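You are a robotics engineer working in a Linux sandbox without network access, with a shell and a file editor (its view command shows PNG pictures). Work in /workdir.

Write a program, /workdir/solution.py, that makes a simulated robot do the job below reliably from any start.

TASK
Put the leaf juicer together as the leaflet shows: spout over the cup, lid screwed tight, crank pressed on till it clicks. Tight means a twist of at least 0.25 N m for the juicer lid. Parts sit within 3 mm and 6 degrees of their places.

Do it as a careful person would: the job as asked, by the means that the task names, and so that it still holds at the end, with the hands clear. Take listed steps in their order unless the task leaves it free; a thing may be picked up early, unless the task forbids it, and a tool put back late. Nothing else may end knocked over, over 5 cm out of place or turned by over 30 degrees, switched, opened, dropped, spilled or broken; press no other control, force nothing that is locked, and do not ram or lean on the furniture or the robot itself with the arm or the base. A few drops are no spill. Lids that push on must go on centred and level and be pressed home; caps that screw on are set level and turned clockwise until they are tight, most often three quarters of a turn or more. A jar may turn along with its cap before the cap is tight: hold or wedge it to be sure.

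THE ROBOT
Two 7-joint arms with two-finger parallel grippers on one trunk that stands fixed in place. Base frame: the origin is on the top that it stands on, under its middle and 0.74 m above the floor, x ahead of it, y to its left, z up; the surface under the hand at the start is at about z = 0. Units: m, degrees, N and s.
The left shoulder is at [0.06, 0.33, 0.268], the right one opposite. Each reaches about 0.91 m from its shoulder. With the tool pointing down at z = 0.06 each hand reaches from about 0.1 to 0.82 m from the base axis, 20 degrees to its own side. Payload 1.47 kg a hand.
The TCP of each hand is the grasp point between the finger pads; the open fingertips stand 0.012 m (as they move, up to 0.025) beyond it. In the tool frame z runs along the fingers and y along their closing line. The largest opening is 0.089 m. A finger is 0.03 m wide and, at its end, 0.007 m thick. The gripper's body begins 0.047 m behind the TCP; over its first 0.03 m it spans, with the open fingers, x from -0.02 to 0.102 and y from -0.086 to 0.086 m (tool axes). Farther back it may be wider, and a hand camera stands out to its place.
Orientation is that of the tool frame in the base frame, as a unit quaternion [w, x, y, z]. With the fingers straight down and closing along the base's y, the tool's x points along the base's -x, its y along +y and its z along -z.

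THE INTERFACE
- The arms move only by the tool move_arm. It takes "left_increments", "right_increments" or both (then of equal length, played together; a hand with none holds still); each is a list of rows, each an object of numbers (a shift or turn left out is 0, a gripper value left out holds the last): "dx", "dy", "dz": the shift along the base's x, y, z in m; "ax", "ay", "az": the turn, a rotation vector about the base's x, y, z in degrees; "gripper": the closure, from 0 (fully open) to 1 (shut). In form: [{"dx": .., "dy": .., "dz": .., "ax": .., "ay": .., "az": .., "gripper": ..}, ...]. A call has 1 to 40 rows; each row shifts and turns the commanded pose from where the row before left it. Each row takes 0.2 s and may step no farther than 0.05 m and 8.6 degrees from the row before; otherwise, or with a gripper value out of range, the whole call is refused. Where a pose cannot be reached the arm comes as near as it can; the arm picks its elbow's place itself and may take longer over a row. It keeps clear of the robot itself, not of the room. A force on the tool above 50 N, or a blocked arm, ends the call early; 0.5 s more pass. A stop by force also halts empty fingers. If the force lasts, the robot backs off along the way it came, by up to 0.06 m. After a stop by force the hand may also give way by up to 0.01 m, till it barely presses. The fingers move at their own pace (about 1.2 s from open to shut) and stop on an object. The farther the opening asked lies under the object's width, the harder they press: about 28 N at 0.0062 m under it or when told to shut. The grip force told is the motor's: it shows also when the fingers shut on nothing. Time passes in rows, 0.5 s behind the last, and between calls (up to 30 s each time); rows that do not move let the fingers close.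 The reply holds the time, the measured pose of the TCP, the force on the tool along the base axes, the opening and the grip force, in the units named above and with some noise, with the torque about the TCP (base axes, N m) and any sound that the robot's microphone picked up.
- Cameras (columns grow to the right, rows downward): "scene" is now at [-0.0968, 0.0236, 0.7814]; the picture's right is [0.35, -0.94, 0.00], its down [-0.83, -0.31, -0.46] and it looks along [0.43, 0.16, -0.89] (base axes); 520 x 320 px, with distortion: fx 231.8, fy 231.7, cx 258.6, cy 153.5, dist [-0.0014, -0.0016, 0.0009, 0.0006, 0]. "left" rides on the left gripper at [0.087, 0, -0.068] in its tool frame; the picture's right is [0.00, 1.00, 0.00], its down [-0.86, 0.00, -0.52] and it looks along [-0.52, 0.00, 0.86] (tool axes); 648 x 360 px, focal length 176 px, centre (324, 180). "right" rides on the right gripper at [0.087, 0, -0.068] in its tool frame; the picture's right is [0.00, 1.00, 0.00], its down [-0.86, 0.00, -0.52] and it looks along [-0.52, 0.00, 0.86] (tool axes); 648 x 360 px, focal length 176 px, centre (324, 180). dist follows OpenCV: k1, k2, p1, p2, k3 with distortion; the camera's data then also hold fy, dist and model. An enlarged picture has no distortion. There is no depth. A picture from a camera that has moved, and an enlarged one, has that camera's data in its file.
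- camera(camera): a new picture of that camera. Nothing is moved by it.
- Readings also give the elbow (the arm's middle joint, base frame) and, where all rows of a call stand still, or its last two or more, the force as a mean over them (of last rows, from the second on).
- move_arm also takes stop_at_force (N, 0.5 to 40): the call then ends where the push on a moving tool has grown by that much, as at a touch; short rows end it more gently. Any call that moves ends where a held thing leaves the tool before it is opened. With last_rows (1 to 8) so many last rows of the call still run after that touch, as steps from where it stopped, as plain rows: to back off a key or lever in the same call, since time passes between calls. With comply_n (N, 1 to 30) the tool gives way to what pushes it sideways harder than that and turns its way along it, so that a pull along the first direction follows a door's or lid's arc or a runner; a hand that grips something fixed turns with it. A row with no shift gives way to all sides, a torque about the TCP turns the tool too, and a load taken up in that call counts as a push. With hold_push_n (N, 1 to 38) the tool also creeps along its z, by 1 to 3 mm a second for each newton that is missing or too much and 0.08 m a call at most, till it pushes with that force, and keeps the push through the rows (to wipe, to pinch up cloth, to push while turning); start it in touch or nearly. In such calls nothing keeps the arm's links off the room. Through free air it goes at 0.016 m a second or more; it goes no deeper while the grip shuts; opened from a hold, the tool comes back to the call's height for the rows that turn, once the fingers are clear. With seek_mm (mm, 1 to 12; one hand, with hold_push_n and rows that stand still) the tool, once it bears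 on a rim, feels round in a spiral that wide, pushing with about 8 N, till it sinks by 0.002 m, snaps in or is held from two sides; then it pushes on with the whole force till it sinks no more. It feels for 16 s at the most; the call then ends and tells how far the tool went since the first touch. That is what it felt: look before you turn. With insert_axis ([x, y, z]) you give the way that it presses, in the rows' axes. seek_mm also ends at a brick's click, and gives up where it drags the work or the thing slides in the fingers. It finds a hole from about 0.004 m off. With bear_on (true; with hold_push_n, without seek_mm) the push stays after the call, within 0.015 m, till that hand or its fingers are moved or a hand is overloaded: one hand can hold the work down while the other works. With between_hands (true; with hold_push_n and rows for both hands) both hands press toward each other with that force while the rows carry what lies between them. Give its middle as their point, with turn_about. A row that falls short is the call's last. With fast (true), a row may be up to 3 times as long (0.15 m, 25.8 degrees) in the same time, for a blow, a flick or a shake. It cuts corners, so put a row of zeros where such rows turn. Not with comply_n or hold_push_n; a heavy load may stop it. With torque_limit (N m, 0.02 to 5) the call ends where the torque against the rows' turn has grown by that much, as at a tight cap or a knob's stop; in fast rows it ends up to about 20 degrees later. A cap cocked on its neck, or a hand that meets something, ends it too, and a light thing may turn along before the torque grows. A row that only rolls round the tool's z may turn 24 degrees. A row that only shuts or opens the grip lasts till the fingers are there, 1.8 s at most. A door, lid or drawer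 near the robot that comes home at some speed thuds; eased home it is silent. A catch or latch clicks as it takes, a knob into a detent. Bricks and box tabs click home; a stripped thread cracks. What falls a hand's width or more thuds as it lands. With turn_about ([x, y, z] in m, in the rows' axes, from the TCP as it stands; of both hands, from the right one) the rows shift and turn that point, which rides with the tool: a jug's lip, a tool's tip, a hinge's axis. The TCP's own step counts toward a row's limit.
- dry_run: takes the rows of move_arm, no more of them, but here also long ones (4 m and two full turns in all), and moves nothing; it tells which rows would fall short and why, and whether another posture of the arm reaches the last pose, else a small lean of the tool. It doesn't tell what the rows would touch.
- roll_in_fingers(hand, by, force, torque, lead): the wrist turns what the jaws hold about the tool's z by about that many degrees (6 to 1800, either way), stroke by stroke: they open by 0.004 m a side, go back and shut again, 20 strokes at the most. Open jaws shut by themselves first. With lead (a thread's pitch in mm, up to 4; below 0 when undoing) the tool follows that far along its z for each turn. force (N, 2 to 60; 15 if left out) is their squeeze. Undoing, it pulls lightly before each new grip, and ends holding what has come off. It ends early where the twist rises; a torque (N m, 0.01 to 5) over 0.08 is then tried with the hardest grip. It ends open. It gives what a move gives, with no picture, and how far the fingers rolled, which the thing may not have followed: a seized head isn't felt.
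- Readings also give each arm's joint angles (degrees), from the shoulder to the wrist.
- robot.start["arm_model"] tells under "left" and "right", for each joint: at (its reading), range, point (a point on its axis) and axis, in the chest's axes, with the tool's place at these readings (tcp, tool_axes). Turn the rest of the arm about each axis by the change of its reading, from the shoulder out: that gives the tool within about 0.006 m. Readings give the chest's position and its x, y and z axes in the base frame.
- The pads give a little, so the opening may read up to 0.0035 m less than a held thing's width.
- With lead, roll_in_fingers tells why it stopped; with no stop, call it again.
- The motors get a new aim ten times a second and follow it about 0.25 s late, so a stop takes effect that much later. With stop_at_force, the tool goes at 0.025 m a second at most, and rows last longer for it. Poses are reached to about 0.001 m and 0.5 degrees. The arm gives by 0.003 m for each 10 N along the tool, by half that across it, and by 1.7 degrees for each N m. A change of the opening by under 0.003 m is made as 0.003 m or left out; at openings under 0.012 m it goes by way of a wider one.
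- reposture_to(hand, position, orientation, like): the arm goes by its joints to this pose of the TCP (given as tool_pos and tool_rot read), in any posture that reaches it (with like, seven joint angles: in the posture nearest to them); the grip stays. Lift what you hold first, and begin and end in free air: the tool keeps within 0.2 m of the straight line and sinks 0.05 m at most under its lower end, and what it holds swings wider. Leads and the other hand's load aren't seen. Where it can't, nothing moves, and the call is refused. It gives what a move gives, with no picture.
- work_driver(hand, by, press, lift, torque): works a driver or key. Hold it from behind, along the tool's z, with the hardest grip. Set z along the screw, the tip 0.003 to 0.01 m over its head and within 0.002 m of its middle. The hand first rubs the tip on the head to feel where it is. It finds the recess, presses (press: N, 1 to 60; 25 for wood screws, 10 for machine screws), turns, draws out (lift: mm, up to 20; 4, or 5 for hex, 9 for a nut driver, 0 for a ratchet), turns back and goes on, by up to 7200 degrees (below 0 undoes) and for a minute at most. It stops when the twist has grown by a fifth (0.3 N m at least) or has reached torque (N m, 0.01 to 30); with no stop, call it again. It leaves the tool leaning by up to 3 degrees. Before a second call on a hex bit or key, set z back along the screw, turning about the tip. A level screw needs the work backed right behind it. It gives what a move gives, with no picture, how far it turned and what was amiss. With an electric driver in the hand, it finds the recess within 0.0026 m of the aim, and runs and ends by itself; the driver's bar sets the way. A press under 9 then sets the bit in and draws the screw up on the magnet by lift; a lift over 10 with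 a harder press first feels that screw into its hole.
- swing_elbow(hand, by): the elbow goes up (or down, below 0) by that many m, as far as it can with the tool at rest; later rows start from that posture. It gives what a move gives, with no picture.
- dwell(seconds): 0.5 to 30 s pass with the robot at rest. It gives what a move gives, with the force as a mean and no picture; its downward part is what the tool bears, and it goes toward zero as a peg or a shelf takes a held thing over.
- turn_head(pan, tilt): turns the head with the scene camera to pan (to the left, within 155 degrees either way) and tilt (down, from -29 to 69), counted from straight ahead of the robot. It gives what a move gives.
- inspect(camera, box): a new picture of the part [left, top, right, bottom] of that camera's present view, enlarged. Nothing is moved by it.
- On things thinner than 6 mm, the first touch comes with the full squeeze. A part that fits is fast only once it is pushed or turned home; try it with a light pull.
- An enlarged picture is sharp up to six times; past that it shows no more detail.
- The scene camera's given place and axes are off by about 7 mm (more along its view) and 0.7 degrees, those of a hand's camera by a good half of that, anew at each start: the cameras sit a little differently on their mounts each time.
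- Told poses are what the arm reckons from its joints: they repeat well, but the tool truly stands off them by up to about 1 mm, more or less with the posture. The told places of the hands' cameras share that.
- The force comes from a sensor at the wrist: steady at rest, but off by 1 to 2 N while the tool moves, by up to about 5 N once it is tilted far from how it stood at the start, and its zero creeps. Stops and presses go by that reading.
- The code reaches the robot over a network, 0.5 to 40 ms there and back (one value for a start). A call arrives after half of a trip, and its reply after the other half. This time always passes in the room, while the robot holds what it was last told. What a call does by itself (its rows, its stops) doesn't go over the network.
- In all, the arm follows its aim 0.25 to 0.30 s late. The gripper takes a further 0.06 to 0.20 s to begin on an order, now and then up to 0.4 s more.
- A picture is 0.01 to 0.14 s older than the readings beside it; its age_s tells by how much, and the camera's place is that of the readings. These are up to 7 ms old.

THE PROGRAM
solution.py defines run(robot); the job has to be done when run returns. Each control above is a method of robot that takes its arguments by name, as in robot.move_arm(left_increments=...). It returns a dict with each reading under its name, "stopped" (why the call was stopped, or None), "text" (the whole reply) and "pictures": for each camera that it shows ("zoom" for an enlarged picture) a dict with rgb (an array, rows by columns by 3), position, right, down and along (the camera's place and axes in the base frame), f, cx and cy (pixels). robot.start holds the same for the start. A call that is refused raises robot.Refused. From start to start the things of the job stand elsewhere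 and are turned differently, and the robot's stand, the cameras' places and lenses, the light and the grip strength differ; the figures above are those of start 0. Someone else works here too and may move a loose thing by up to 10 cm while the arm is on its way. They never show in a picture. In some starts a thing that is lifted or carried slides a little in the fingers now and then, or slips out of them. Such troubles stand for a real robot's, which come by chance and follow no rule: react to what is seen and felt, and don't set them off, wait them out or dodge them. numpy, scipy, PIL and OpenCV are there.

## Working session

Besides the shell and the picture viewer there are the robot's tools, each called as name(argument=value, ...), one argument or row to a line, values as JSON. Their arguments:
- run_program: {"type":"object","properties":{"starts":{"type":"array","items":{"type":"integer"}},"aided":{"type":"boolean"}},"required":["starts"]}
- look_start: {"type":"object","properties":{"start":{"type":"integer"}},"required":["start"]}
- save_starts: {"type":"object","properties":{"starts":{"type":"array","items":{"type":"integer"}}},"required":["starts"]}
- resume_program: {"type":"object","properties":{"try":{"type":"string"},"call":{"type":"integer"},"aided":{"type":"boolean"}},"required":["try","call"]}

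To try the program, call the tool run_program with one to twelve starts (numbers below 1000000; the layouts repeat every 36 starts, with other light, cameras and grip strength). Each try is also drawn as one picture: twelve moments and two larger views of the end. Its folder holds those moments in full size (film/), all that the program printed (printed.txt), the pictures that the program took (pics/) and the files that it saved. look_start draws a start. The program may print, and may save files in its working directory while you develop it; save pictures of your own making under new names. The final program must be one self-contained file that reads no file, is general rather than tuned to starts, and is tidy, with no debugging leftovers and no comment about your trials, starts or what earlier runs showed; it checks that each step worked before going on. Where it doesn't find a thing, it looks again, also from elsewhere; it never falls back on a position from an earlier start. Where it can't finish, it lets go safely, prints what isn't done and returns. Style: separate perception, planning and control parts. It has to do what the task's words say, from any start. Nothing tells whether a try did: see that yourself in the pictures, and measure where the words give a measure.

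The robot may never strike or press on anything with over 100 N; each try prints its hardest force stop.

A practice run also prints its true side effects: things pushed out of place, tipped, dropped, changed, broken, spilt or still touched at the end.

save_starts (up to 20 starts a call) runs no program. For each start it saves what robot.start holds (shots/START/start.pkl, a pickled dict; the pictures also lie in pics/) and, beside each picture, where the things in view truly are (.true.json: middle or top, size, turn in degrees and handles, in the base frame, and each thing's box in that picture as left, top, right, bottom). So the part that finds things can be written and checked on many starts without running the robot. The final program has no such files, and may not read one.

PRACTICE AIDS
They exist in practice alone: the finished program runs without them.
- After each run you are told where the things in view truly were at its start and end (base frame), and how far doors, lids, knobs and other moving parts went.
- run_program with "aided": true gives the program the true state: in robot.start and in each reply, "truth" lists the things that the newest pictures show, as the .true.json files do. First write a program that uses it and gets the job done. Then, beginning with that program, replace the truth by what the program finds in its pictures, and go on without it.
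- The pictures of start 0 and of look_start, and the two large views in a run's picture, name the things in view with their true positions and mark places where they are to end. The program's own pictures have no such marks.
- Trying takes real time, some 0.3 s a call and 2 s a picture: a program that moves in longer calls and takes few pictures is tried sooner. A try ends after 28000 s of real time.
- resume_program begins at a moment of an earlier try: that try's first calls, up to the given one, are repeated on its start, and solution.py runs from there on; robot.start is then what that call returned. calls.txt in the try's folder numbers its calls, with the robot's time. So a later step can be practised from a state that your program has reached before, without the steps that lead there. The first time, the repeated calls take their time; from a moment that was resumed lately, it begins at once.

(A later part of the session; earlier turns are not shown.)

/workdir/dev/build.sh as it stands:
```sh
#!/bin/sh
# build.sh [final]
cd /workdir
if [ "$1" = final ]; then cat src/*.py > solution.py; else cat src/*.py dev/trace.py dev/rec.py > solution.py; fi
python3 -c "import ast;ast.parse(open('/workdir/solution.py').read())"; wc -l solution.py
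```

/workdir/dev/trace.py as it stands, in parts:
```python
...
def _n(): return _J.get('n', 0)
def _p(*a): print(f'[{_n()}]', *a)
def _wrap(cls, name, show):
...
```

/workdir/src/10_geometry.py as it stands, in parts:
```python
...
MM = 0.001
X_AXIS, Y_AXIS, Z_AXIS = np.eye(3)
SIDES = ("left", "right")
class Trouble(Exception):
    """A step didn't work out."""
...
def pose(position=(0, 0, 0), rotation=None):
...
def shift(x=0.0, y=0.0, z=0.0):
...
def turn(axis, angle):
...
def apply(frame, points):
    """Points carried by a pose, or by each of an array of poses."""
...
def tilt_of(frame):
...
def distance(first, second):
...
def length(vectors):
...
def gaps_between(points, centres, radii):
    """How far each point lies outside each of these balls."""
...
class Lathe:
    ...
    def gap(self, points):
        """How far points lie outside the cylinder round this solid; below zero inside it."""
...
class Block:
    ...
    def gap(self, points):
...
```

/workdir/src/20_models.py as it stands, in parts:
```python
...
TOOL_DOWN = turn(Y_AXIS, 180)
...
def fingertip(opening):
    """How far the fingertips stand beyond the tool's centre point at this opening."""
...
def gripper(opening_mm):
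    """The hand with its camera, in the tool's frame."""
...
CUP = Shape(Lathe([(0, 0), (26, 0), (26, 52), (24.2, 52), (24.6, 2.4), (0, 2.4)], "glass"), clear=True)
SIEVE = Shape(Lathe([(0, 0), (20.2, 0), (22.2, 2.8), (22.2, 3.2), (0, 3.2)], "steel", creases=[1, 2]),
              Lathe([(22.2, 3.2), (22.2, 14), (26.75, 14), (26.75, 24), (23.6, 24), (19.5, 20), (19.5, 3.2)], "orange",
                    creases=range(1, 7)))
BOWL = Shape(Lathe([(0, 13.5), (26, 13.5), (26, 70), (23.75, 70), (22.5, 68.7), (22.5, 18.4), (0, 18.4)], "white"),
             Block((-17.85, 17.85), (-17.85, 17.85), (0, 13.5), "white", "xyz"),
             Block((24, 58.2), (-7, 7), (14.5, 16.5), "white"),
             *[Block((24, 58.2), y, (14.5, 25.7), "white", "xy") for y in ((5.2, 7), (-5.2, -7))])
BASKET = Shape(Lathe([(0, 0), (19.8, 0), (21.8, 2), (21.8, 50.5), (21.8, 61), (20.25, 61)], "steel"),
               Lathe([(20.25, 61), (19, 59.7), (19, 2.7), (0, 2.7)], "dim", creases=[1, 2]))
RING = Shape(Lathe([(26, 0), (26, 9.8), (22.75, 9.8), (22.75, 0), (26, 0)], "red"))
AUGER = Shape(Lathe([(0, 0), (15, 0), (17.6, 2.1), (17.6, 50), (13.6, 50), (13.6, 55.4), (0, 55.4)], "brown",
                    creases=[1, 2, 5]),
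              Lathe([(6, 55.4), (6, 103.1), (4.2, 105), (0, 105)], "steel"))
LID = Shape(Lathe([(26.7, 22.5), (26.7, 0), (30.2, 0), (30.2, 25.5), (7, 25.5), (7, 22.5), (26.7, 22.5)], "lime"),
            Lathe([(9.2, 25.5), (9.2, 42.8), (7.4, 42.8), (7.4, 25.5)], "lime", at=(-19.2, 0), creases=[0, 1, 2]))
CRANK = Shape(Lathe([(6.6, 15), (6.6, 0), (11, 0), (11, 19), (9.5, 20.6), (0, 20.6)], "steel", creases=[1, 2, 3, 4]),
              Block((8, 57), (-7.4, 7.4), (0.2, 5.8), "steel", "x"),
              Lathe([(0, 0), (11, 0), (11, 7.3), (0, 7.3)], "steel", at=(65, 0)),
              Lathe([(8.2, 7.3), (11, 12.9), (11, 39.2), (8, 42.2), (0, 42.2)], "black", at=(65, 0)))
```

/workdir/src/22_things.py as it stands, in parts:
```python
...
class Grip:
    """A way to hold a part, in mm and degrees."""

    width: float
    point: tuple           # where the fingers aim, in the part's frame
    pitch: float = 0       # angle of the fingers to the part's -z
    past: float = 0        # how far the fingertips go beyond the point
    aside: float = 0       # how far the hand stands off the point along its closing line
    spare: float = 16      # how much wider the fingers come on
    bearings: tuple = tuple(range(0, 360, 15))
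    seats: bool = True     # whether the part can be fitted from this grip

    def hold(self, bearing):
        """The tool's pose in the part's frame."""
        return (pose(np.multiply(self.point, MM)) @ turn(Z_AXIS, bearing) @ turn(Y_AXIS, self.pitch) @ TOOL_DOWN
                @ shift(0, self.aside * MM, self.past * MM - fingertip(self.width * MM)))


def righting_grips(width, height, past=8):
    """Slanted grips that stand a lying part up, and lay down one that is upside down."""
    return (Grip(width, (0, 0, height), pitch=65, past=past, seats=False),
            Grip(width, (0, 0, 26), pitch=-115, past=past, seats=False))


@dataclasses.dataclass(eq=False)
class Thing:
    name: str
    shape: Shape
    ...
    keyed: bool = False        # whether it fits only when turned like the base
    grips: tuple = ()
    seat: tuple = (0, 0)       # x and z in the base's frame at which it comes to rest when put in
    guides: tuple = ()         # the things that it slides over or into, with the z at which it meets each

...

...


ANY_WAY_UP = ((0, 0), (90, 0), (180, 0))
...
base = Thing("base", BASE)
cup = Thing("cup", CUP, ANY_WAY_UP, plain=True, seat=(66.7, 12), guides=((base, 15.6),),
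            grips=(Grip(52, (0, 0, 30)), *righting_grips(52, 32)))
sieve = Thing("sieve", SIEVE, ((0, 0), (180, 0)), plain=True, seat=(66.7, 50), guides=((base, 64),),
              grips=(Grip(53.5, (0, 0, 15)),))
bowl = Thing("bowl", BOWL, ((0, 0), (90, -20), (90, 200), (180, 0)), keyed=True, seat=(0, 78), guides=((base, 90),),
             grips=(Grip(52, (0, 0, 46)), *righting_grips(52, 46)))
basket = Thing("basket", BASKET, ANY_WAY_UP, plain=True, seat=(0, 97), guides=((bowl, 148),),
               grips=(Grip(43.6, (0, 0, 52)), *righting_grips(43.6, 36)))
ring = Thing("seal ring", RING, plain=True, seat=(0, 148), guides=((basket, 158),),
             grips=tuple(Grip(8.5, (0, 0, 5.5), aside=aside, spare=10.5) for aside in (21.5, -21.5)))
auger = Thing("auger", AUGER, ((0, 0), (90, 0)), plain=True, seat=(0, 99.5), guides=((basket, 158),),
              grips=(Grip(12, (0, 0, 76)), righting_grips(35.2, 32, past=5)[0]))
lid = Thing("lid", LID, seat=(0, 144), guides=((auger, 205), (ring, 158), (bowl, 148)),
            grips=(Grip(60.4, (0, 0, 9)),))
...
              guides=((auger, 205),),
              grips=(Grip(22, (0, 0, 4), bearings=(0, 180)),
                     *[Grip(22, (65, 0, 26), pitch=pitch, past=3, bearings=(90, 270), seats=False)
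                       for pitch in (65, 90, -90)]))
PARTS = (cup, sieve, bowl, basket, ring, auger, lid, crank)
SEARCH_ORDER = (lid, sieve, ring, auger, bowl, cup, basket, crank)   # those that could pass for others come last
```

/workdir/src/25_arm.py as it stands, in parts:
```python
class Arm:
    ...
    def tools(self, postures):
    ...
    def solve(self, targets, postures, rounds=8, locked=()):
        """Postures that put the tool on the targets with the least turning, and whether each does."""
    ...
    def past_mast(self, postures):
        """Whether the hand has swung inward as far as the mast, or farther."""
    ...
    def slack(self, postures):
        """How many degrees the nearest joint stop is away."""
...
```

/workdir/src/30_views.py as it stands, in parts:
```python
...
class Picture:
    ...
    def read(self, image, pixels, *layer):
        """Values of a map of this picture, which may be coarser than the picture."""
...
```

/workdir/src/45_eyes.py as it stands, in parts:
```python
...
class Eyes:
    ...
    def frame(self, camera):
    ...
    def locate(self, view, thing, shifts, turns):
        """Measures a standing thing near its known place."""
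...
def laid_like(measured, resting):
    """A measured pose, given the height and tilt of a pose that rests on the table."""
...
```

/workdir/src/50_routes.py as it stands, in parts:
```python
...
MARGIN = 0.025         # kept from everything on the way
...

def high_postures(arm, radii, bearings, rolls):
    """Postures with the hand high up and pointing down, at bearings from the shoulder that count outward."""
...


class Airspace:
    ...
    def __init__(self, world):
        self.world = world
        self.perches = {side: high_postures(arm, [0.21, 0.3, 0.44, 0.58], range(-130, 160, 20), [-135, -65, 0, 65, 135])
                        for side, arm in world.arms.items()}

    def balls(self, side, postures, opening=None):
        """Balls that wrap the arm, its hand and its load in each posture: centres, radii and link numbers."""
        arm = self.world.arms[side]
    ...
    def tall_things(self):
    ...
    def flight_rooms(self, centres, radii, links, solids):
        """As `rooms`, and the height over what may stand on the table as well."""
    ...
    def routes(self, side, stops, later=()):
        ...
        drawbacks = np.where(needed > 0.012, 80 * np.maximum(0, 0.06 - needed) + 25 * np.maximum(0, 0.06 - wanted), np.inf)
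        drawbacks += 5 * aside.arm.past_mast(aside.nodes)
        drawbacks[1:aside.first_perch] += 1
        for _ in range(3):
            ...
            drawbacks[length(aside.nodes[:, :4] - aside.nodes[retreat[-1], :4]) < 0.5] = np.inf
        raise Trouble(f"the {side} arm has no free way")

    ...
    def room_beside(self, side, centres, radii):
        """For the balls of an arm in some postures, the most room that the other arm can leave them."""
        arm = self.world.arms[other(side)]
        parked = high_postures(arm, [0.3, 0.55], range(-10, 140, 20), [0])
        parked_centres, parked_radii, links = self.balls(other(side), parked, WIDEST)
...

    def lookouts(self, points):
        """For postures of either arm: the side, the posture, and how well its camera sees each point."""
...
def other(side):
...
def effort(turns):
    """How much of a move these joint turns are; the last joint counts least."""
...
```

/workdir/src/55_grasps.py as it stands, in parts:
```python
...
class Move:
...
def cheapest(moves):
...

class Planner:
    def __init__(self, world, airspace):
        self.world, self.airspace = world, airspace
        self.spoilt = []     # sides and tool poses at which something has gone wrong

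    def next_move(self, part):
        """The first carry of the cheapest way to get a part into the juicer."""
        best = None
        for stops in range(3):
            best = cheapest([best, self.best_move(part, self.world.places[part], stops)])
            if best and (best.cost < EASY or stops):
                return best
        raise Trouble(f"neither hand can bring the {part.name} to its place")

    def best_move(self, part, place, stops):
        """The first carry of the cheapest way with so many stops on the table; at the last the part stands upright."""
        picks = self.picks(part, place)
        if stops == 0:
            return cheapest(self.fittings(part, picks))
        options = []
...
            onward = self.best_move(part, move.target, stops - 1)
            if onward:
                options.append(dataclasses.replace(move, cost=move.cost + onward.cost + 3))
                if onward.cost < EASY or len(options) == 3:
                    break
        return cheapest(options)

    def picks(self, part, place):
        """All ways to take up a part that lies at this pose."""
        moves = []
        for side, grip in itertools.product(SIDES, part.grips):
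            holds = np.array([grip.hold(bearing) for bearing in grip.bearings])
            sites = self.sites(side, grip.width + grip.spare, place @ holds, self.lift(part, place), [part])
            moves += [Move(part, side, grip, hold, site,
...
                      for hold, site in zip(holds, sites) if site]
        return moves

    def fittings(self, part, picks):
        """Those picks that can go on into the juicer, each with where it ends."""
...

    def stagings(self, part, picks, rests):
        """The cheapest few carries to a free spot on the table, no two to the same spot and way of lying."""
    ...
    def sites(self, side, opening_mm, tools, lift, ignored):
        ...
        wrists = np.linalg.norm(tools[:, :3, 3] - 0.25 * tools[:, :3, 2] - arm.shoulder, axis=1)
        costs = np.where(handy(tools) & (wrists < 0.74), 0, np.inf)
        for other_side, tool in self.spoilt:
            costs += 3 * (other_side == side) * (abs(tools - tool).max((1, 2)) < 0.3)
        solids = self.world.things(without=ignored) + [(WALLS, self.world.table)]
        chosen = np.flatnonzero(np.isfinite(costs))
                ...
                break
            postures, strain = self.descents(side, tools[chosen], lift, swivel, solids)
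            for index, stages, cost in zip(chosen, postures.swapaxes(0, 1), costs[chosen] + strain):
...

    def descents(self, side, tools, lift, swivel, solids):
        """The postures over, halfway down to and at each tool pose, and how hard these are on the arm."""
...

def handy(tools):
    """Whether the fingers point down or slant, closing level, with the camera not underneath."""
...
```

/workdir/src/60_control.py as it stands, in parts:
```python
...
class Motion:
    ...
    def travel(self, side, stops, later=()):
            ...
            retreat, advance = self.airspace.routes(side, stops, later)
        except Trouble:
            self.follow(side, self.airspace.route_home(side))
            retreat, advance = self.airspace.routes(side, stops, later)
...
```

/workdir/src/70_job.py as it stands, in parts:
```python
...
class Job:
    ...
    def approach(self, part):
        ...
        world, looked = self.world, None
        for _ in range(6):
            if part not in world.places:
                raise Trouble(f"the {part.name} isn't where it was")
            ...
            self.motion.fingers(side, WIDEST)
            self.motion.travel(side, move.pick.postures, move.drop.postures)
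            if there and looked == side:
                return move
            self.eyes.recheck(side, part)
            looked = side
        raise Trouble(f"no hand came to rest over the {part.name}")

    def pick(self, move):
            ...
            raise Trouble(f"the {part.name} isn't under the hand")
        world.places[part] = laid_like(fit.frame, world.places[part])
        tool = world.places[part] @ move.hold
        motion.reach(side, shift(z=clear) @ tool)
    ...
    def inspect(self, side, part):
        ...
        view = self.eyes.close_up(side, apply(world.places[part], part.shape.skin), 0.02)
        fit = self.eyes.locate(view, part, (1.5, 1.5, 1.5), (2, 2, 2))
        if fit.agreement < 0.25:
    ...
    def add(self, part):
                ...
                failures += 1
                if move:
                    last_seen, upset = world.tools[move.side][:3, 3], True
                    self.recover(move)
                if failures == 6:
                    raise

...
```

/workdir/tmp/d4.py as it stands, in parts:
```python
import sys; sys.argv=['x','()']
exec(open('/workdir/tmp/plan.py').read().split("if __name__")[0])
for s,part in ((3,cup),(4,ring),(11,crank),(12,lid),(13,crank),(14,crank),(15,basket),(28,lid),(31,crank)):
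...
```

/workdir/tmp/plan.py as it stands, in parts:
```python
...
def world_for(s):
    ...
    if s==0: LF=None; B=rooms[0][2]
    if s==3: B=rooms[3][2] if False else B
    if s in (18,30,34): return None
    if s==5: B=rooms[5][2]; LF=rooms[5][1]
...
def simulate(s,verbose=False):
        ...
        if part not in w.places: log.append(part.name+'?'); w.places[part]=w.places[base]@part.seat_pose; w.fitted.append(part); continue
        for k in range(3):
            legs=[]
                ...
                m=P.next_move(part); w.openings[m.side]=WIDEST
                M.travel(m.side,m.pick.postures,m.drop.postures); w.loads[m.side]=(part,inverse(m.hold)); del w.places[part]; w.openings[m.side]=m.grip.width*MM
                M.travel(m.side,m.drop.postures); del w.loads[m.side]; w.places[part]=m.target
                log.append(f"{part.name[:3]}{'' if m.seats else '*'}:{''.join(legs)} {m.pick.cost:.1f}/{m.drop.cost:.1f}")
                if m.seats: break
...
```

```bash
cd /workdir && python3 - <<'E'
p='src/22_things.py'; s=open(p).read()
a=s.index('    pitch: float = 0 '); b=s.index('@dataclasses.dataclass(eq=False)')
s=s[:a]+'''    pitch: float = 0       # angle of the fingers to the part's -z
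    roll: float = 0        # turn of the hand about the fingers
    past: float = 0        # how far the fingertips go beyond the point
    aside: float = 0       # how far the hand stands off the point along its closing line
    spare: float = 16      # how much wider the fingers come on
    bearings: tuple = tuple(range(0, 360, 15))

    def hold(self, bearing):
        """The tool's pose in the part's frame."""
        return (pose(np.multiply(self.point, MM)) @ turn(Z_AXIS, bearing) @ turn(Y_AXIS, self.pitch) @ TOOL_DOWN
                @ turn(Z_AXIS, self.roll) @ shift(0, self.aside * MM, self.past * MM - fingertip(self.width * MM)))


LEANING = (25, -25)                            # pitches that reach a standing part nearer or farther
ACROSS = (65, -65, 90, -90, 115, -115)         # pitches for a lying part; the first also stands it up


def grips(width, point, pitches, **options):
    return tuple(Grip(width, point, pitch, **options) for pitch in pitches)


'''+s[b:]
s=s.replace('''    grips: tuple = ()
''','''    grips: tuple = ()          # those from which it can be fitted
    other_grips: tuple = ()    # those that only serve to put it elsewhere or to turn it over
''')
a=s.index('cup = Thing('); b=s.index('PARTS = (')
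s=s[:a]+'''cup = Thing("cup", CUP, ANY_WAY_UP, plain=True, seat=(66.7, 12), guides=((base, 15.6),),
            grips=(Grip(52, (0, 0, 30)),),
            other_grips=grips(52, (0, 0, 30), LEANING) + grips(52, (0, 0, 28), ACROSS, past=8))
sieve = Thing("sieve", SIEVE, ((0, 0), (180, 0)), plain=True, seat=(66.7, 50), guides=((base, 64),),
              grips=(Grip(53.5, (0, 0, 15)),), other_grips=grips(53.5, (0, 0, 12), LEANING))
bowl = Thing("bowl", BOWL, ((0, 0), (90, -20), (90, 200), (180, 0)), keyed=True, seat=(0, 78), guides=((base, 90),),
             grips=(Grip(52, (0, 0, 46), bearings=tuple(range(90, 271, 15))),),
             other_grips=grips(52, (0, 0, 46), (0, *LEANING)) + grips(52, (0, 0, 49), ACROSS, past=7)
             + grips(52, (0, 0, 34), [-115], past=7))
basket = Thing("basket", BASKET, ANY_WAY_UP, plain=True, seat=(0, 97), guides=((bowl, 148),),
               grips=(Grip(43.6, (0, 0, 52)),),
               other_grips=grips(43.6, (0, 0, 42), LEANING) + grips(43.6, (0, 0, 32), ACROSS, past=8))
ring = Thing("seal ring", RING, plain=True, seat=(0, 148), guides=((basket, 158),),
             grips=tuple(Grip(8.5, (0, 0, 5.5), aside=aside, spare=10.5) for aside in (21.5, -21.5)),
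             other_grips=tuple(Grip(8.5, (0, 0, 4.8), pitch, aside=aside, spare=10.5)
                               for pitch in (10, -10) for aside in (21.5, -21.5)))
auger = Thing("auger", AUGER, ((0, 0), (90, 0)), plain=True, seat=(0, 99.5), guides=((basket, 158),),
              grips=(Grip(12, (0, 0, 76)),),
              other_grips=grips(12, (0, 0, 76), LEANING) + grips(35.2, (0, 0, 32), ACROSS, past=5))
lid = Thing("lid", LID, seat=(0, 144), guides=((auger, 205), (ring, 158), (bowl, 148)),
            grips=(Grip(60.4, (0, 0, 9)),), other_grips=grips(60.4, (0, 0, 10), LEANING))
crank = Thing("crank", CRANK, ((90, 0), (-90, 0), (0, 0)), usual=2, keyed=True, seat=(0, 191.5), guides=((auger, 205),),
              grips=(Grip(22, (0, 0, 4), bearings=(0, 180)),),
              other_grips=(Grip(22, (65, 0, 22)), *grips(22, (65, 0, 26), ACROSS, past=3, bearings=(90, 270)),
                           *[Grip(width, point, 90, roll, past=2, bearings=(65, 90, 115, 245, 270, 295))
                             for width, point in ((20.6, (0, 0, 10.3)), (42.2, (65, 0, 21.1))) for roll in (90, -90)]))
'''+s[b:]
open(p,'w').write(s)

p='src/55_grasps.py'; s=open(p).read()
a=s.index('class Planner:'); b=s.index('    def stagings(')
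s=s[:a]+'''class Planner:
    def __init__(self, world, airspace):
        self.world, self.airspace = world, airspace
        self.spoilt = []     # sides and tool poses at which something has gone wrong

    def next_move(self, part):
        """The first carry of the cheapest way to get a part into the juicer."""
        best = None
        for stops in range(3):
            best = cheapest([best, self.best_move(part, self.world.places[part], stops)])
            if best and best.cost < EASY * (stops + 1):
                break
        if best is None:
            raise Trouble(f"neither hand can bring the {part.name} to its place")
        return best

    def best_move(self, part, place, stops):
        """The first carry of the cheapest way with so many stops on the table; at the last the part stands upright."""
        if stops == 0:
            return cheapest(self.fittings(part, self.picks(part, place, part.grips)))
        picks = self.picks(part, place, part.grips + part.other_grips)
        options = []
        for move in self.stagings(part, picks, [rest for rest in part.rest_poses if (tilt_of(rest) < 1) == (stops == 1)]):
            onward = self.best_move(part, move.target, stops - 1)
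            if onward:
                options.append(dataclasses.replace(move, cost=move.cost + onward.cost + 3))
                if onward.cost < EASY * stops or len(options) == 3:
                    break
        return cheapest(options)

    def picks(self, part, place, grips):
        """All ways to take up a part that lies at this pose."""
        moves = []
        for side, grip in itertools.product(SIDES, grips):
            holds = np.array([grip.hold(bearing) for bearing in grip.bearings])
            holds = holds[handy(place @ holds)]
            if len(holds) and not grip.aside:
                fingers = apply(holds, gripper(round(grip.width + grip.spare)).skin)
                holds = holds[part.shape.gap(np.eye(4), fingers).min(1) > 2.5 * MM]
            sites = self.sites(side, grip.width + grip.spare, place @ holds, self.lift(part, place), [part])
            moves += [Move(part, side, grip, hold, site,
                           cost=site.cost + 0.5 * effort(site.postures[0] - self.world.postures[side]))
                      for hold, site in zip(holds, sites) if site]
        return moves

    def fittings(self, part, picks):
        """Those picks that can go on into the juicer, each with where it ends."""
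        seat = self.world.places[base] @ part.seat_pose
        moves = []
        for (side, _), alike in itertools.groupby(picks, lambda pick: (pick.side, pick.grip)):
            alike = sorted(alike, key=lambda pick: pick.cost)[:None if part.keyed else 1]
            yaws = [0] if part.keyed else range(0, 360, 15)
            moves += self.carries(side, part, [(pick, seat @ turn(Z_AXIS, yaw)) for pick in alike for yaw in yaws], True)
        return moves

'''+s[b:]
s=s.replace('''        costs = np.where(handy(tools) & (wrists < 0.74), 0, np.inf)
        for other_side, tool in self.spoilt:
            costs += 3 * (other_side == side) * (abs(tools - tool).max((1, 2)) < 0.3)
''','''        costs = np.where(handy(tools) & (wrists < 0.74), (180 - tilt_of(tools)) / 60, np.inf)
        for tool in (tool for hand, tool in self.spoilt if hand == side):
            costs += (length(tools[:, :3, 3] - tool[:3, 3]) < 0.05) * (1.5 + 3 * (abs(tools - tool).max((1, 2)) < 0.4))
''')
s=s.replace("self.descents(side, tools[chosen], lift, swivel, solids)","self.descents(side, opening_mm * MM, tools[chosen], lift, swivel, solids)")
a=s.index('    def descents('); b=s.index('def handy(')
s=s[:a]+'''    def descents(self, side, opening, tools, lift, swivel, solids):
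        """The postures over, halfway down to and at each tool pose, and how hard these are on the arm."""
        arm = self.world.arms[side]
        stages = [arm.postures(shift(z=lift) @ tools, swivel)]
        for rise in (lift / 2, 0):
            stages.append(arm.solve(shift(z=rise) @ tools, stages[-1][0], 6))
        postures, solved = map(np.array, zip(*stages))
        centres, radii, links = self.airspace.balls(side, postures.reshape(-1, 7), opening)
        bare = links < 8
        large = [(shape, frame) for shape, frame in solids if shape.radius > 0.1]
        rooms = np.c_[self.airspace.rooms(centres[:, bare], radii[bare], links[bare], large),
                      (centres[:, bare, 2] - radii[bare]).min(1)].min(1).reshape(3, -1).min(0)
        rooms = np.minimum(rooms, self.airspace.rooms(centres[:len(tools)], radii, links, large).min(1))
        beside = self.airspace.room_beside(side, centres, radii).reshape(3, -1).min(0)
        strain = (abs(swivel) / 100 + 3 * arm.past_mast(postures[0])
                  + 4 * shortfall(rooms, 0.05, 0.008) + 3 * shortfall(beside, 0.08, 0.012)
                  + 2 * shortfall(arm.slack(postures).min(0), 20, 2)
                  + 3 * shortfall(np.degrees(postures[..., 3]).min(0), 60, 25)
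                  + shortfall(abs(np.degrees(postures[..., 5])).min(0), 20, 5))
        return postures, np.where(solved.all(0), strain, np.inf)


'''+s[b:]
open(p,'w').write(s)

p='src/50_routes.py'; s=open(p).read()
s=s.replace("range(-130, 160, 20)","range(-130, 171, 20)")
s=s.replace('''                        for side, arm in world.arms.items()}
''','''                        for side, arm in world.arms.items()}
        self.parkings = {side: self.balls(side, high_postures(arm, [0.3, 0.55], range(-10, 171, 20), [0]))
                         for side, arm in world.arms.items()}
''')
a=s.index('        arm = self.world.arms[other(side)]\n        parked'); b=s.index('    def lookouts(')
s=s[:a]+'''        parked, sizes, links = self.parkings[other(side)]
        free = self.flight_rooms(parked, sizes, links, self.tall_things()).min(1) > MARGIN
        near = (length(centres - self.world.arms[other(side)].shoulder) < 0.35).any(1)
        room = np.full(len(centres), 0.2)
        if near.any():
            room[near] = np.max([(gaps_between(centres[near], balls[links < 5], sizes[links < 5]) - radii[:, None]).min((1, 2))
                                 for balls in parked[free]], axis=0)
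        return room

'''+s[b:]
s=s.replace("        drawbacks += 5 * aside.arm.past_mast(aside.nodes)\n","        drawbacks += 5 * aside.arm.past_mast(aside.nodes) + 2 * (centres[:, -1, 0] < -0.15)\n")
s=s.replace('''        raise Trouble(f"the {side} arm has no free way")''','''        raise NoWay(f"the {side} arm has no free way")''')
s=s.replace('''def high_postures(''','''class NoWay(Trouble):
    """An arm can't get to where it is wanted."""


def high_postures(''')
open(p,'w').write(s)

p='src/60_control.py'; s=open(p).read()
s=s.replace('''        except Trouble:
            self.follow(side, self.airspace.route_home''','''        except NoWay:
            self.follow(side, self.airspace.route_home''')
open(p,'w').write(s)

p='src/70_job.py'; s=open(p).read()
s=s.replace("        for _ in range(6):\n            if part not in world.places:","        for _ in range(10):\n            if part not in world.places:")
s=s.replace('''            self.motion.travel(side, move.pick.postures, move.drop.postures)
''','''            try:
                self.motion.travel(side, move.pick.postures, move.drop.postures)
            except NoWay:
                self.planner.spoilt.append((side, move.pick.tool))
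                continue
''')
s=s.replace('''                if move:
                    last_seen, upset = world.tools[move.side][:3, 3], True
''','''                if move:
                    last_seen, upset = world.tools[move.side][:3, 3], True
                    if not isinstance(trouble, Dropped):
                        self.planner.spoilt.append((move.side, (move.pick if part in world.places else move.drop).tool))
''')
open(p,'w').write(s)

p='tmp/plan.py'; s=open(p).read()
s=s.replace("for k in range(3):","for k in range(8):")
s=s.replace("                M.travel(m.side,m.pick.postures,m.drop.postures); ","""                try: M.travel(m.side,m.pick.postures,m.drop.postures)
                except NoWay: P.spoilt.append((m.side,m.pick.tool)); log.append('noway'); continue
                """)
s=s.replace("""log.append(f"{part.name[:3]}{'' if m.seats else '*'}:""","""log.append(f"{part.name[:3]}{'' if m.seats else '*%d'%m.grip.pitch}:""")
s=s.replace("    if s==3: B=rooms[3][2] if False else B\n","")
open(p,'w').write(s)
E
(timeout 570 python3 tmp/plan.py "(3,4,11,12,13)" > tmp/o1 2>&1 &  timeout 570 python3 tmp/plan.py "(14,15,28,31,0,1)" > tmp/o2 2>&1 ; wait); cat tmp/o1 tmp/o2
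```

```text
3 4s cup:lrrl 0.0/2.6 | sie:ll 0.0/2.7 | bow:ll 0.0/0.0 | bas:ll 0.0/0.0 | sea:llllrrrrrr 0.0/0.4 | aug:rr 0.0/0.2 | lid:rr 0.7/0.7 | cra*65:rrrrr 0.4/1.1 | cra:rr 0.0/0.1
4 14s cup:rr 0.0/0.1 | sie:rr 0.0/0.1 | bow:rlrl 0.0/0.0 | bas:lrr 0.0/0.0 | noway | noway | noway | noway | sea:lllll 5.9/0.0 | aug:ll 2.0/0.0 | lid:lll 0.0/0.0 | cra*65:lrrr 0.4/1.1 | cra:lrrr 0.0/0.0
11 5s cup:rr 0.1/0.2 | sie:rr 0.0/0.1 | bow:rr 0.0/0.3 | bas:rr 0.0/0.1 | sea:rll 0.0/0.0 | aug:lrr 0.0/0.0 | lid:rr 0.0/0.1 | cra*90:rrr 0.6/0.4 | cra*65:lrrr 0.4/1.1 | cra:rrr 0.0/0.0
12 6s cup:rlr 0.1/0.0 | sie:rr 0.0/0.0 | bow:rll 0.0/0.0 | bas:ll 0.0/0.0 | sea:ll 0.0/0.0 | aug:ll 0.1/0.0 | lid*25:ll 1.9/0.4 | lid:ll 0.0/0.0 | cra*90:rll 0.0/0.0 | cra*65:lrrr 0.4/1.1 | cra:lrrlr 0.0/0.5
13 5s cup*0:lll 0.2/0.0 | cup:lrr 0.0/0.0 | sie:rrllrrrrrr 5.4/0.0 | bow:rlr 0.0/0.0 | basket? | sea:rrr 0.0/0.0 | aug:rlll 0.0/0.0 | lid:lrrllr 1.7/0.0 | crank FAIL neither hand can bring the crank to its place
14 5s cup*25:llrr 0.9/0.4 | cup:rlllll 0.0/0.8 | sie:lrr 0.0/0.0 | bow:rll 0.0/0.0 | bas:rll 0.0/0.0 | sea:ll 0.0/0.0 | aug:lll 0.2/0.0 | lid:lll 0.1/0.0 | cra*90:ll 0.0/0.0 | cra*65:lrrr 0.4/1.1 | cra:llrrrr 0.0/0.4
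15 5s cup:lrl 0.0/0.1 | sie:lrr 0.0/0.1 | bow:lrr 0.0/0.1 | bas*-25:rrrrrr 3.8/0.4 | bas:rrll 0.0/0.0 | sea:ll 0.0/0.0 | aug:ll 0.0/0.0 | lid:lrrr 0.0/0.0 | cra*65:rlrr 0.4/1.1 | cra:lrrr 0.0/0.0
28 4s cup:lrl 0.0/0.2 | sie:rll 0.0/0.1 | bow:llllrr 0.6/0.0 | bas:rlll 0.6/0.0 | sea:lrr 0.0/0.0 | aug:rr 0.4/0.0 | lid:rr 4.7/0.0 | cra*65:rlr 0.7/1.1 | cra:lrrr 0.0/0.0
31 5s cup:rlrl 0.0/0.0 | sie:lrr 0.0/0.0 | bow:rr 0.0/0.0 | bas:rr 0.0/0.0 | sea:rr 0.0/0.0 | aug:rr 0.0/0.0 | lid:rrr 0.0/0.0 | cra*90:rrr 1.3/0.4 | cra*65:rrr 1.4/1.1 | cra:lrr 0.0/0.0
0 4s cup:lrl 0.0/0.0 | sie:ll 0.0/0.0 | bow:lrr 0.0/0.0 | bas*-25:rlll 1.1/0.4 | bas:ll 0.4/0.0 | sea:lrr 0.0/0.0 | aug:rlll 0.1/0.0 | lid:ll 0.0/0.0 | cra*65:rlll 0.4/1.1 | cra:llll 0.0/0.0
1 7s cup*-25:rrr 0.6/0.4 | cup:rlll 0.0/1.1 | sie*0:rlrr 0.0/0.0 | sie:rlll 0.0/0.9 | bow:rlll 0.0/0.0 | bas:ll 0.0/0.0 | sea:lllrr 0.0/0.2 | aug:rlrll 0.0/0.0 | lid:lrr 0.0/0.5 | cra*65:lrrr 0.4/1.1 | cra:rrr 0.0/0.0
```

```bash
cd /workdir && ls runs/017_start7 runs/017_start7/film; du -sh runs/017_start7 runs; df -h /workdir | tail -1; head -5 runs/017_start7/calls.txt | cut -c1-200; python3 - <<'E'
p='dev/trace.py'; s=open(p).read()
s=s.replace("def _p(*a): print(f'[{_n()}]', *a)","""import builtins as _b
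def _p(*a):
    with open('trace.txt', 'a') as f: _b.print(f'[{_n()}]', *a, file=f)
def print(*a): _p('!!', *a); _b.print(f'[{_n()}]', *a)""")
open(p,'w').write(s)
p='src/70_job.py'; s=open(p).read()
old=s[s.index("        fit = self.eyes.locate(view, part, (1.5, 1.5, 1.5), (2, 2, 2))"):s.index("        world.places[part] = laid_like(fit.frame, world.places[part])\n        world.fitted")]
s=s.replace(old,'''        fit = self.eyes.locate(view, part, (0.7, 0.7, 0.5), (0.5, 0.5, 2))
        loose = self.eyes.locate(view, part, (2, 2, 3), (4, 4, 2))
        if max(fit.agreement, loose.agreement) < 0.25:
            del world.places[part]
            raise Trouble(f"the {part.name} isn't in the juicer")
        if loose.agreement > 1.3 * fit.agreement:
            fit = loose
        if distance(fit.frame, seat) > 3.5 * MM or tilt_of(fit.frame) > 5:
            world.places[part] = fit.frame
            raise Trouble(f"the {part.name} sits askew")
''')
open(p,'w').write(s)
E
dev/build.sh
```

```text
runs/017_start7:
calls.txt
film
film.png
pics
printed.txt
rec.pkl
solution.py

runs/017_start7/film:
00_0s.png
01_15s.png
02_33s.png
03_52s.png
04_69s.png
05_87s.png
06_111s.png
07_132s.png
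08_157s.png
09_187s.png
10_232s.png
11_267s.png
43M	runs/017_start7
317M	runs
/dev/vda        252G  1.9G   80G   3% /
1 0.8 s move_arm
2 1.8 s dwell
3 1.8 s inspect
4 3.6 s move_arm
5 4.6 s dwell
2158 solution.py
```

run_program(
  starts=[7,2,27],
)

```text
start 7: the program ran to its end; ended at 255 s after 236 calls; force stops 0; side effects: none; picture: runs/018_start7/film.png
truly, at the start (base frame, m): juice cup middle [0.334, -0.466, 0.026], turned 103.0 degrees; foam sieve middle [0.47, -0.239, 0.012], turned 48.0 degrees; spouted bowl middle [0.15, -0.197, 0.035], turned -68.0 degrees; strainer basket middle [0.242, -0.033, 0.031], turned -53.0 degrees; seal ring middle [0.135, 0.126, 0.005], turned -60.0 degrees; juicer auger middle [0.348, -0.1, 0.053], turned -80.0 degrees; juicer lid middle [0.685, -0.558, 0.022], turned -150.0 degrees; juicer crank middle [0.547, -0.467, 0.011], turned 92.0 degrees; juicer leaflet middle [0.616, -0.039, 0.133], turned -28.0 degrees
truly, at the end (base frame, m): juice cup middle [0.343, -0.541, 0.026], turned -171.0 degrees; foam sieve middle [0.47, -0.239, 0.012], turned 48.0 degrees; spouted bowl middle [0.15, -0.197, 0.035], turned -68.0 degrees; strainer basket middle [0.242, -0.033, 0.031], turned -53.0 degrees; seal ring middle [0.135, 0.126, 0.005], turned -60.0 degrees; juicer auger middle [0.348, -0.1, 0.053], turned -80.0 degrees; juicer lid middle [0.685, -0.558, 0.022], turned -150.0 degrees; juicer crank middle [0.547, -0.467, 0.011], turned 92.0 degrees
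[55] Trouble: the cup slipped out of the fingers.
[84] Trouble: the cup isn't where it was.
[124] Trouble: the cup isn't where it was.
[163] Trouble: the cup isn't where it was.
[202] Trouble: the cup isn't where it was.
[236] Trouble: the cup isn't where it was.
[236] Giving up: the cup isn't where it was. Not fitted: cup, sieve, bowl, basket, seal ring, auger, lid, crank.
[236] cpu 35.7

start 2: the program ran to its end; ended at 651 s after 463 calls; force stops 0; side effects: none; picture: runs/018_start2/film.png
truly, at the start (base frame, m): juice cup middle [0.27, -0.4, 0.026], turned 47.0 degrees; foam sieve middle [0.495, -0.309, 0.012], turned 113.0 degrees; spouted bowl middle [0.234, -0.106, 0.035], turned 149.0 degrees; strainer basket middle [0.089, -0.2, 0.031], turned 90.0 degrees; seal ring middle [0.274, -0.016, 0.005], turned 148.0 degrees; juicer auger middle [0.407, -0.138, 0.053], turned -139.0 degrees; juicer lid middle [0.464, -0.498, 0.022], turned 40.0 degrees; juicer crank middle [0.577, -0.552, 0.011], turned 105.0 degrees; juicer leaflet middle [0.594, -0.036, 0.133], turned -55.0 degrees
truly, at the end (base frame, m): foam sieve middle [0.339, -0.285, 0.062], turned 127.0 degrees; spouted bowl middle [0.304, -0.25, 0.113], turned -45.0 degrees; juicer auger middle [0.294, -0.238, 0.152], turned -137.0 degrees; juicer lid middle [0.293, -0.238, 0.157], turned 81.0 degrees; juicer crank middle [0.317, -0.262, 0.211], turned -45.0 degrees; juicer leaflet middle [0.594, -0.036, 0.133], turned -55.0 degrees
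[56] Trouble: the cup isn't under the hand.
[385] Trouble: the auger isn't seen where it should be.
[420] Trouble: the auger isn't seen where it should be.
[462] The juicer is put together.
[463] cpu 34.7

start 27: the program ran to its end; ended at 892 s after 656 calls; force stops 0; side effects: none; picture: runs/018_start27/film.png
truly, at the start (base frame, m): juice cup middle [0.119, -0.211, 0.026], turned -173.0 degrees; foam sieve middle [0.259, -0.511, 0.012], turned 41.0 degrees; spouted bowl middle [0.307, 0.165, 0.035], turned 109.0 degrees; strainer basket middle [0.142, 0.182, 0.031], turned -19.0 degrees; seal ring middle [0.117, -0.028, 0.005], turned -15.0 degrees; juicer auger middle [0.365, -0.186, 0.053], turned 19.0 degrees; juicer lid middle [0.281, -0.382, 0.022], turned 159.0 degrees; juicer crank middle [0.387, -0.562, 0.011], turned -179.0 degrees; juicer leaflet middle [0.631, -0.216, 0.133], turned -79.0 degrees
truly, at the end (base frame, m): juice cup middle [0.239, -0.241, 0.038], turned 60.0 degrees; foam sieve middle [0.239, -0.24, 0.062], turned 128.0 degrees; spouted bowl middle [0.239, -0.191, 0.113], turned -90.0 degrees; juicer auger middle [0.239, -0.175, 0.152], turned 5.0 degrees; juicer lid middle [0.238, -0.175, 0.157], turned -163.0 degrees; juicer crank middle [0.239, -0.208, 0.211], turned -90.0 degrees
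[52] Trouble: the cup isn't under the hand.
[229] Trouble: the seal ring slipped out of the fingers.
[295] Trouble: the auger slipped out of the fingers.
[405] Trouble: the crank slipped out of the fingers.
[432] Trouble: the crank slipped out of the fingers.
[495] Trouble: the auger isn't seen where it should be.
[526] Trouble: the crank slipped out of the fingers.
[611] Trouble: the auger isn't seen where it should be.
[655] The juicer is put together.
[656] cpu 53.1
```

```bash
cd /workdir && sed -n '/^\[38\] plan/,/^\[124\]/p' runs/018_start7/trace.txt | cut -c1-200 | head -50; echo ....; sed -n '/^\[3[3-9][0-9]\]/,$p' runs/018_start2/trace.txt | cut -c1-260 | head -60
```

```text
....
[331]   locate lid agr 0.64 v0.9 d [ 0.8  0.1 -0.5] [-0.2 -0.1 -2.5] [ 292.5 -238.7  135.5] yaw 91 tilt 0.2
[331]   locate lid agr 0.65 v0.9 d [ 0.8  0.  -0.8] [-0.4 -0.3 -4.3] [ 292.5 -238.7  135.2] yaw 89 tilt 0.5
[331] plan crank right pitch 65 stage [428.9 -95.    0. ] yaw -120 tilt 0.0 cost 6.7 (0.4 1.2) 0.2s
[333]   go right 1 [-14.  38.   0.  66. -12.  98. -29.] off 2
[336] confirm right crank True [ 565.9 -588.6   11. ] yaw 105 tilt 90.0 (0.73 0.49 v1.0)
[336] plan crank right pitch 65 stage [428.9 -95.    0. ] yaw -120 tilt 0.0 cost 5.7 (0.4 1.2) 0.2s
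[338]   go right 1 [-14.  38.   0.  65. -12.  99. -28.] off 2
[344]   locate crank agr 0.80 v1.0 d [-0.5 -0.1  0.1] [-0.  -0.2 -0.1] [ 565.4 -588.7   11.1] yaw 105 tilt 89.8
[350]   load crank agr 0.73 v0.9 d [-0.2  0.2  0.1] [-0.4  0.1  0.1] [ 565.  -589.3  190.7] yaw 105 tilt 89.9
[352]   go right 2 [   4.   27.    0.   98.   33.  111. -150.] off 2
[354]   load crank agr 0.75 v0.9 d [-0.  0.  0.] [ 0.2  0.  -0. ] [429.9 -95.  168.9] yaw -121 tilt 0.6
[356]   touched 4.2 above target [428.8 -94.9   1.3] yaw -120 tilt 0.1
[358] plan crank left pitch 0 seat cost 0.7 (0.0 0.0) 0.0s
[360]   go right 1 [ -30.   -7.    0.  103.   -0.   84. -135.] off 4
[361]   go left 1 [ 49.  19.   0.  97.  -0.  64. -71.] off 2
[364] confirm left crank True [428.2 -95.2   0. ] yaw -120 tilt 0.0 (0.73 0.47 v0.9) (0.75 0.34 v0.9) (0.83 0.65 v1.0)
[364] plan crank left pitch 0 seat cost 0.3 (0.0 0.0) 0.0s
[366]   go left 1 [ 49.  19.   0.  97.  -0.  64. -70.] off 2
[372]   locate crank agr 0.88 v1.0 d [-0.  -0.3  0.6] [0.2 0.  0.1] [428.2 -95.4   0.6] yaw -119 tilt 0.2
[378]   load crank agr 0.89 v1.0 d [-0.1  0.2 -1.1] [ 0.1 -0.1 -0.4] [427.9 -95.2 168.4] yaw -119 tilt 0.1
[379]   go left 1 [68. 29.  0. 67. -0. 84. 23.] off 1
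[381]   load crank agr 0.88 v1.0 d [ 0. -0.  0.] [-0. -0.  0.] [ 291.3 -238.7  263.6] yaw -45 tilt 0.8
[385]   load crank agr 0.90 v1.0 d [ 0. -0. -0.] [-0.  0.  0.] [ 294.1 -239.1  210.4] yaw -45 tilt 0.4
[385]   locate auger agr 0.00 v0.0 d [-0.  0.  0.] [0. 0. 0.] [ 294.  -239.5   99.5] yaw 150 tilt 0.0
[385] !! Trouble: the auger isn't seen where it should be.
[387]   go left 1 [ 49.  19.   0.  97.  -0.  64. -70.] off 2
[389]   load crank agr 0.89 v1.0 d [-0.   0.1  0. ] [-0. -0. -0.] [427.8 -94.5 168.7] yaw -119 tilt 0.8
[391]   touched 3.7 above target [428.6 -96.1   0.7] yaw -120 tilt 0.2
[393] plan crank right pitch 0 seat cost 1.3 (0.0 0.0) 0.1s
[395]   go left 1 [  30.   -7.    0.  103.   -0.   84. -135.] off 0
[396]   go right 1 [ 33.  -4.   0. 127.  -0.  57. 152.] off 12
[399] confirm right crank True [428.2 -97.1   0. ] yaw -120 tilt 0.0 (0.89 0.18 v1.0) (0.72 0.70 v1.0) (0.41 0.29 v1.0)
[399] plan crank right pitch 0 seat cost 0.4 (0.0 0.0) 0.0s
[401]   go right 1 [ 32.  -4.   0. 127.  -0.  57. 152.] off 3
[407]   locate crank agr 0.76 v1.0 d [-0.1 -0.   0. ] [ 0.  -0.   0.2] [428.1 -97.1   0. ] yaw -120 tilt 0.0
[413]   load crank agr 0.78 v1.0 d [-0.2 -0.2 -0.4] [ 0.1 -0.  -0.2] [427.7 -97.1 167.8] yaw -120 tilt 0.1
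[414]   go right 1 [ 21. -47.   0. 144.  -0.  82.  66.] off 2
[416]   load crank agr 0.77 v1.0 d [ 0.   0.2 -0.2] [ 0.2 -0.1 -0.2] [ 292.  -239.3  263.1] yaw -44 tilt 0.4
[420]   load crank agr 0.73 v1.0 d [0.1 0.  0. ] [-0.4  0.2  0.1] [ 294.5 -239.5  210.5] yaw -45 tilt 0.6
[420]   locate auger agr 0.00 v0.0 d [-0.  0.  0.] [0. 0. 0.] [ 294.  -239.5   99.5] yaw 150 tilt 0.0
[420] !! Trouble: the auger isn't seen where it should be.
[422]   go right 1 [ 32.  -4.   0. 127.  -0.  57. 152.] off 3
[424]   load crank agr 0.78 v1.0 d [-0.  -0.1  0.1] [ 0.1 -0.   0. ] [427.8 -97.7 168.4] yaw -119 tilt 0.3
[426]   touched 3.0 above target [428.4 -97.3   0. ] yaw -120 tilt 0.1
[428] plan crank right pitch 0 seat cost 2.9 (0.6 1.5) 0.0s
[430]   go right 1 [ 32.  -5.   0. 127.  -0.  57. -28.] off 0
[433] confirm right crank True [429.4 -95.3   0. ] yaw -120 tilt 0.0 (0.76 0.68 v1.0) (0.32 0.26 v1.0) (0.51 0.22 v1.0)
[433] plan crank right pitch 0 seat cost 2.6 (0.8 1.5) 0.0s
[435]   go right 1 [ 32.  -4.   0. 127.  -0.  57. -28.] off 0
[441]   locate crank agr 0.67 v1.0 d [-0.  -0.5 -0.1] [-0.1 -0.1 -0.1] [429.4 -95.8  -0.1] yaw -120 tilt 0.1
[447]   load crank agr 0.67 v0.8 d [-0.2 -0.1  0.2] [-0.2 -0.4  0.1] [428.6 -96.  169.8] yaw -120 tilt 0.4
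[448]   go right 1 [  21.  -47.    0.  144.   -0.   82. -114.] off 1
[450]   load crank agr 0.67 v0.8 d [-0.3 -0.   0.2] [-0.1 -0.   0.1] [ 291.9 -239.8  263.2] yaw -46 tilt 0.6
[454]   load crank agr 0.60 v0.8 d [-0.2 -0.   0.2] [-0.1  0.   0. ] [ 294.5 -239.7  210.4] yaw -45 tilt 0.3
[454]   locate auger agr 0.68 v0.3 d [-0.5 -0.9  0.1] [ 0. -0.  0.] [ 293.5 -240.4   99.6] yaw 150 tilt 0.0
[456]   touched 3.3 above target [ 294.  -239.9  190.8] yaw -45 tilt 0.2
[457]    reply move_arm {'hold_push_n': 26} ["right joints allow a turn about the tool's z of: [300.0, -130.0]", 'heard: snap']
[462]   locate crank agr 0.67 v1.0 d [1.5 0.2 0.2] [0.2 0.5 0.2] [ 293.2 -238.5  190.2] yaw -45 tilt 0.6
[462]   locate crank agr 0.69 v1.0 d [1.3 0.4 0.7] [0.4 1.1 0.1] [ 293.  -238.3  190.7] yaw -45 tilt 1.1
[462] !! The juicer is put together.
```

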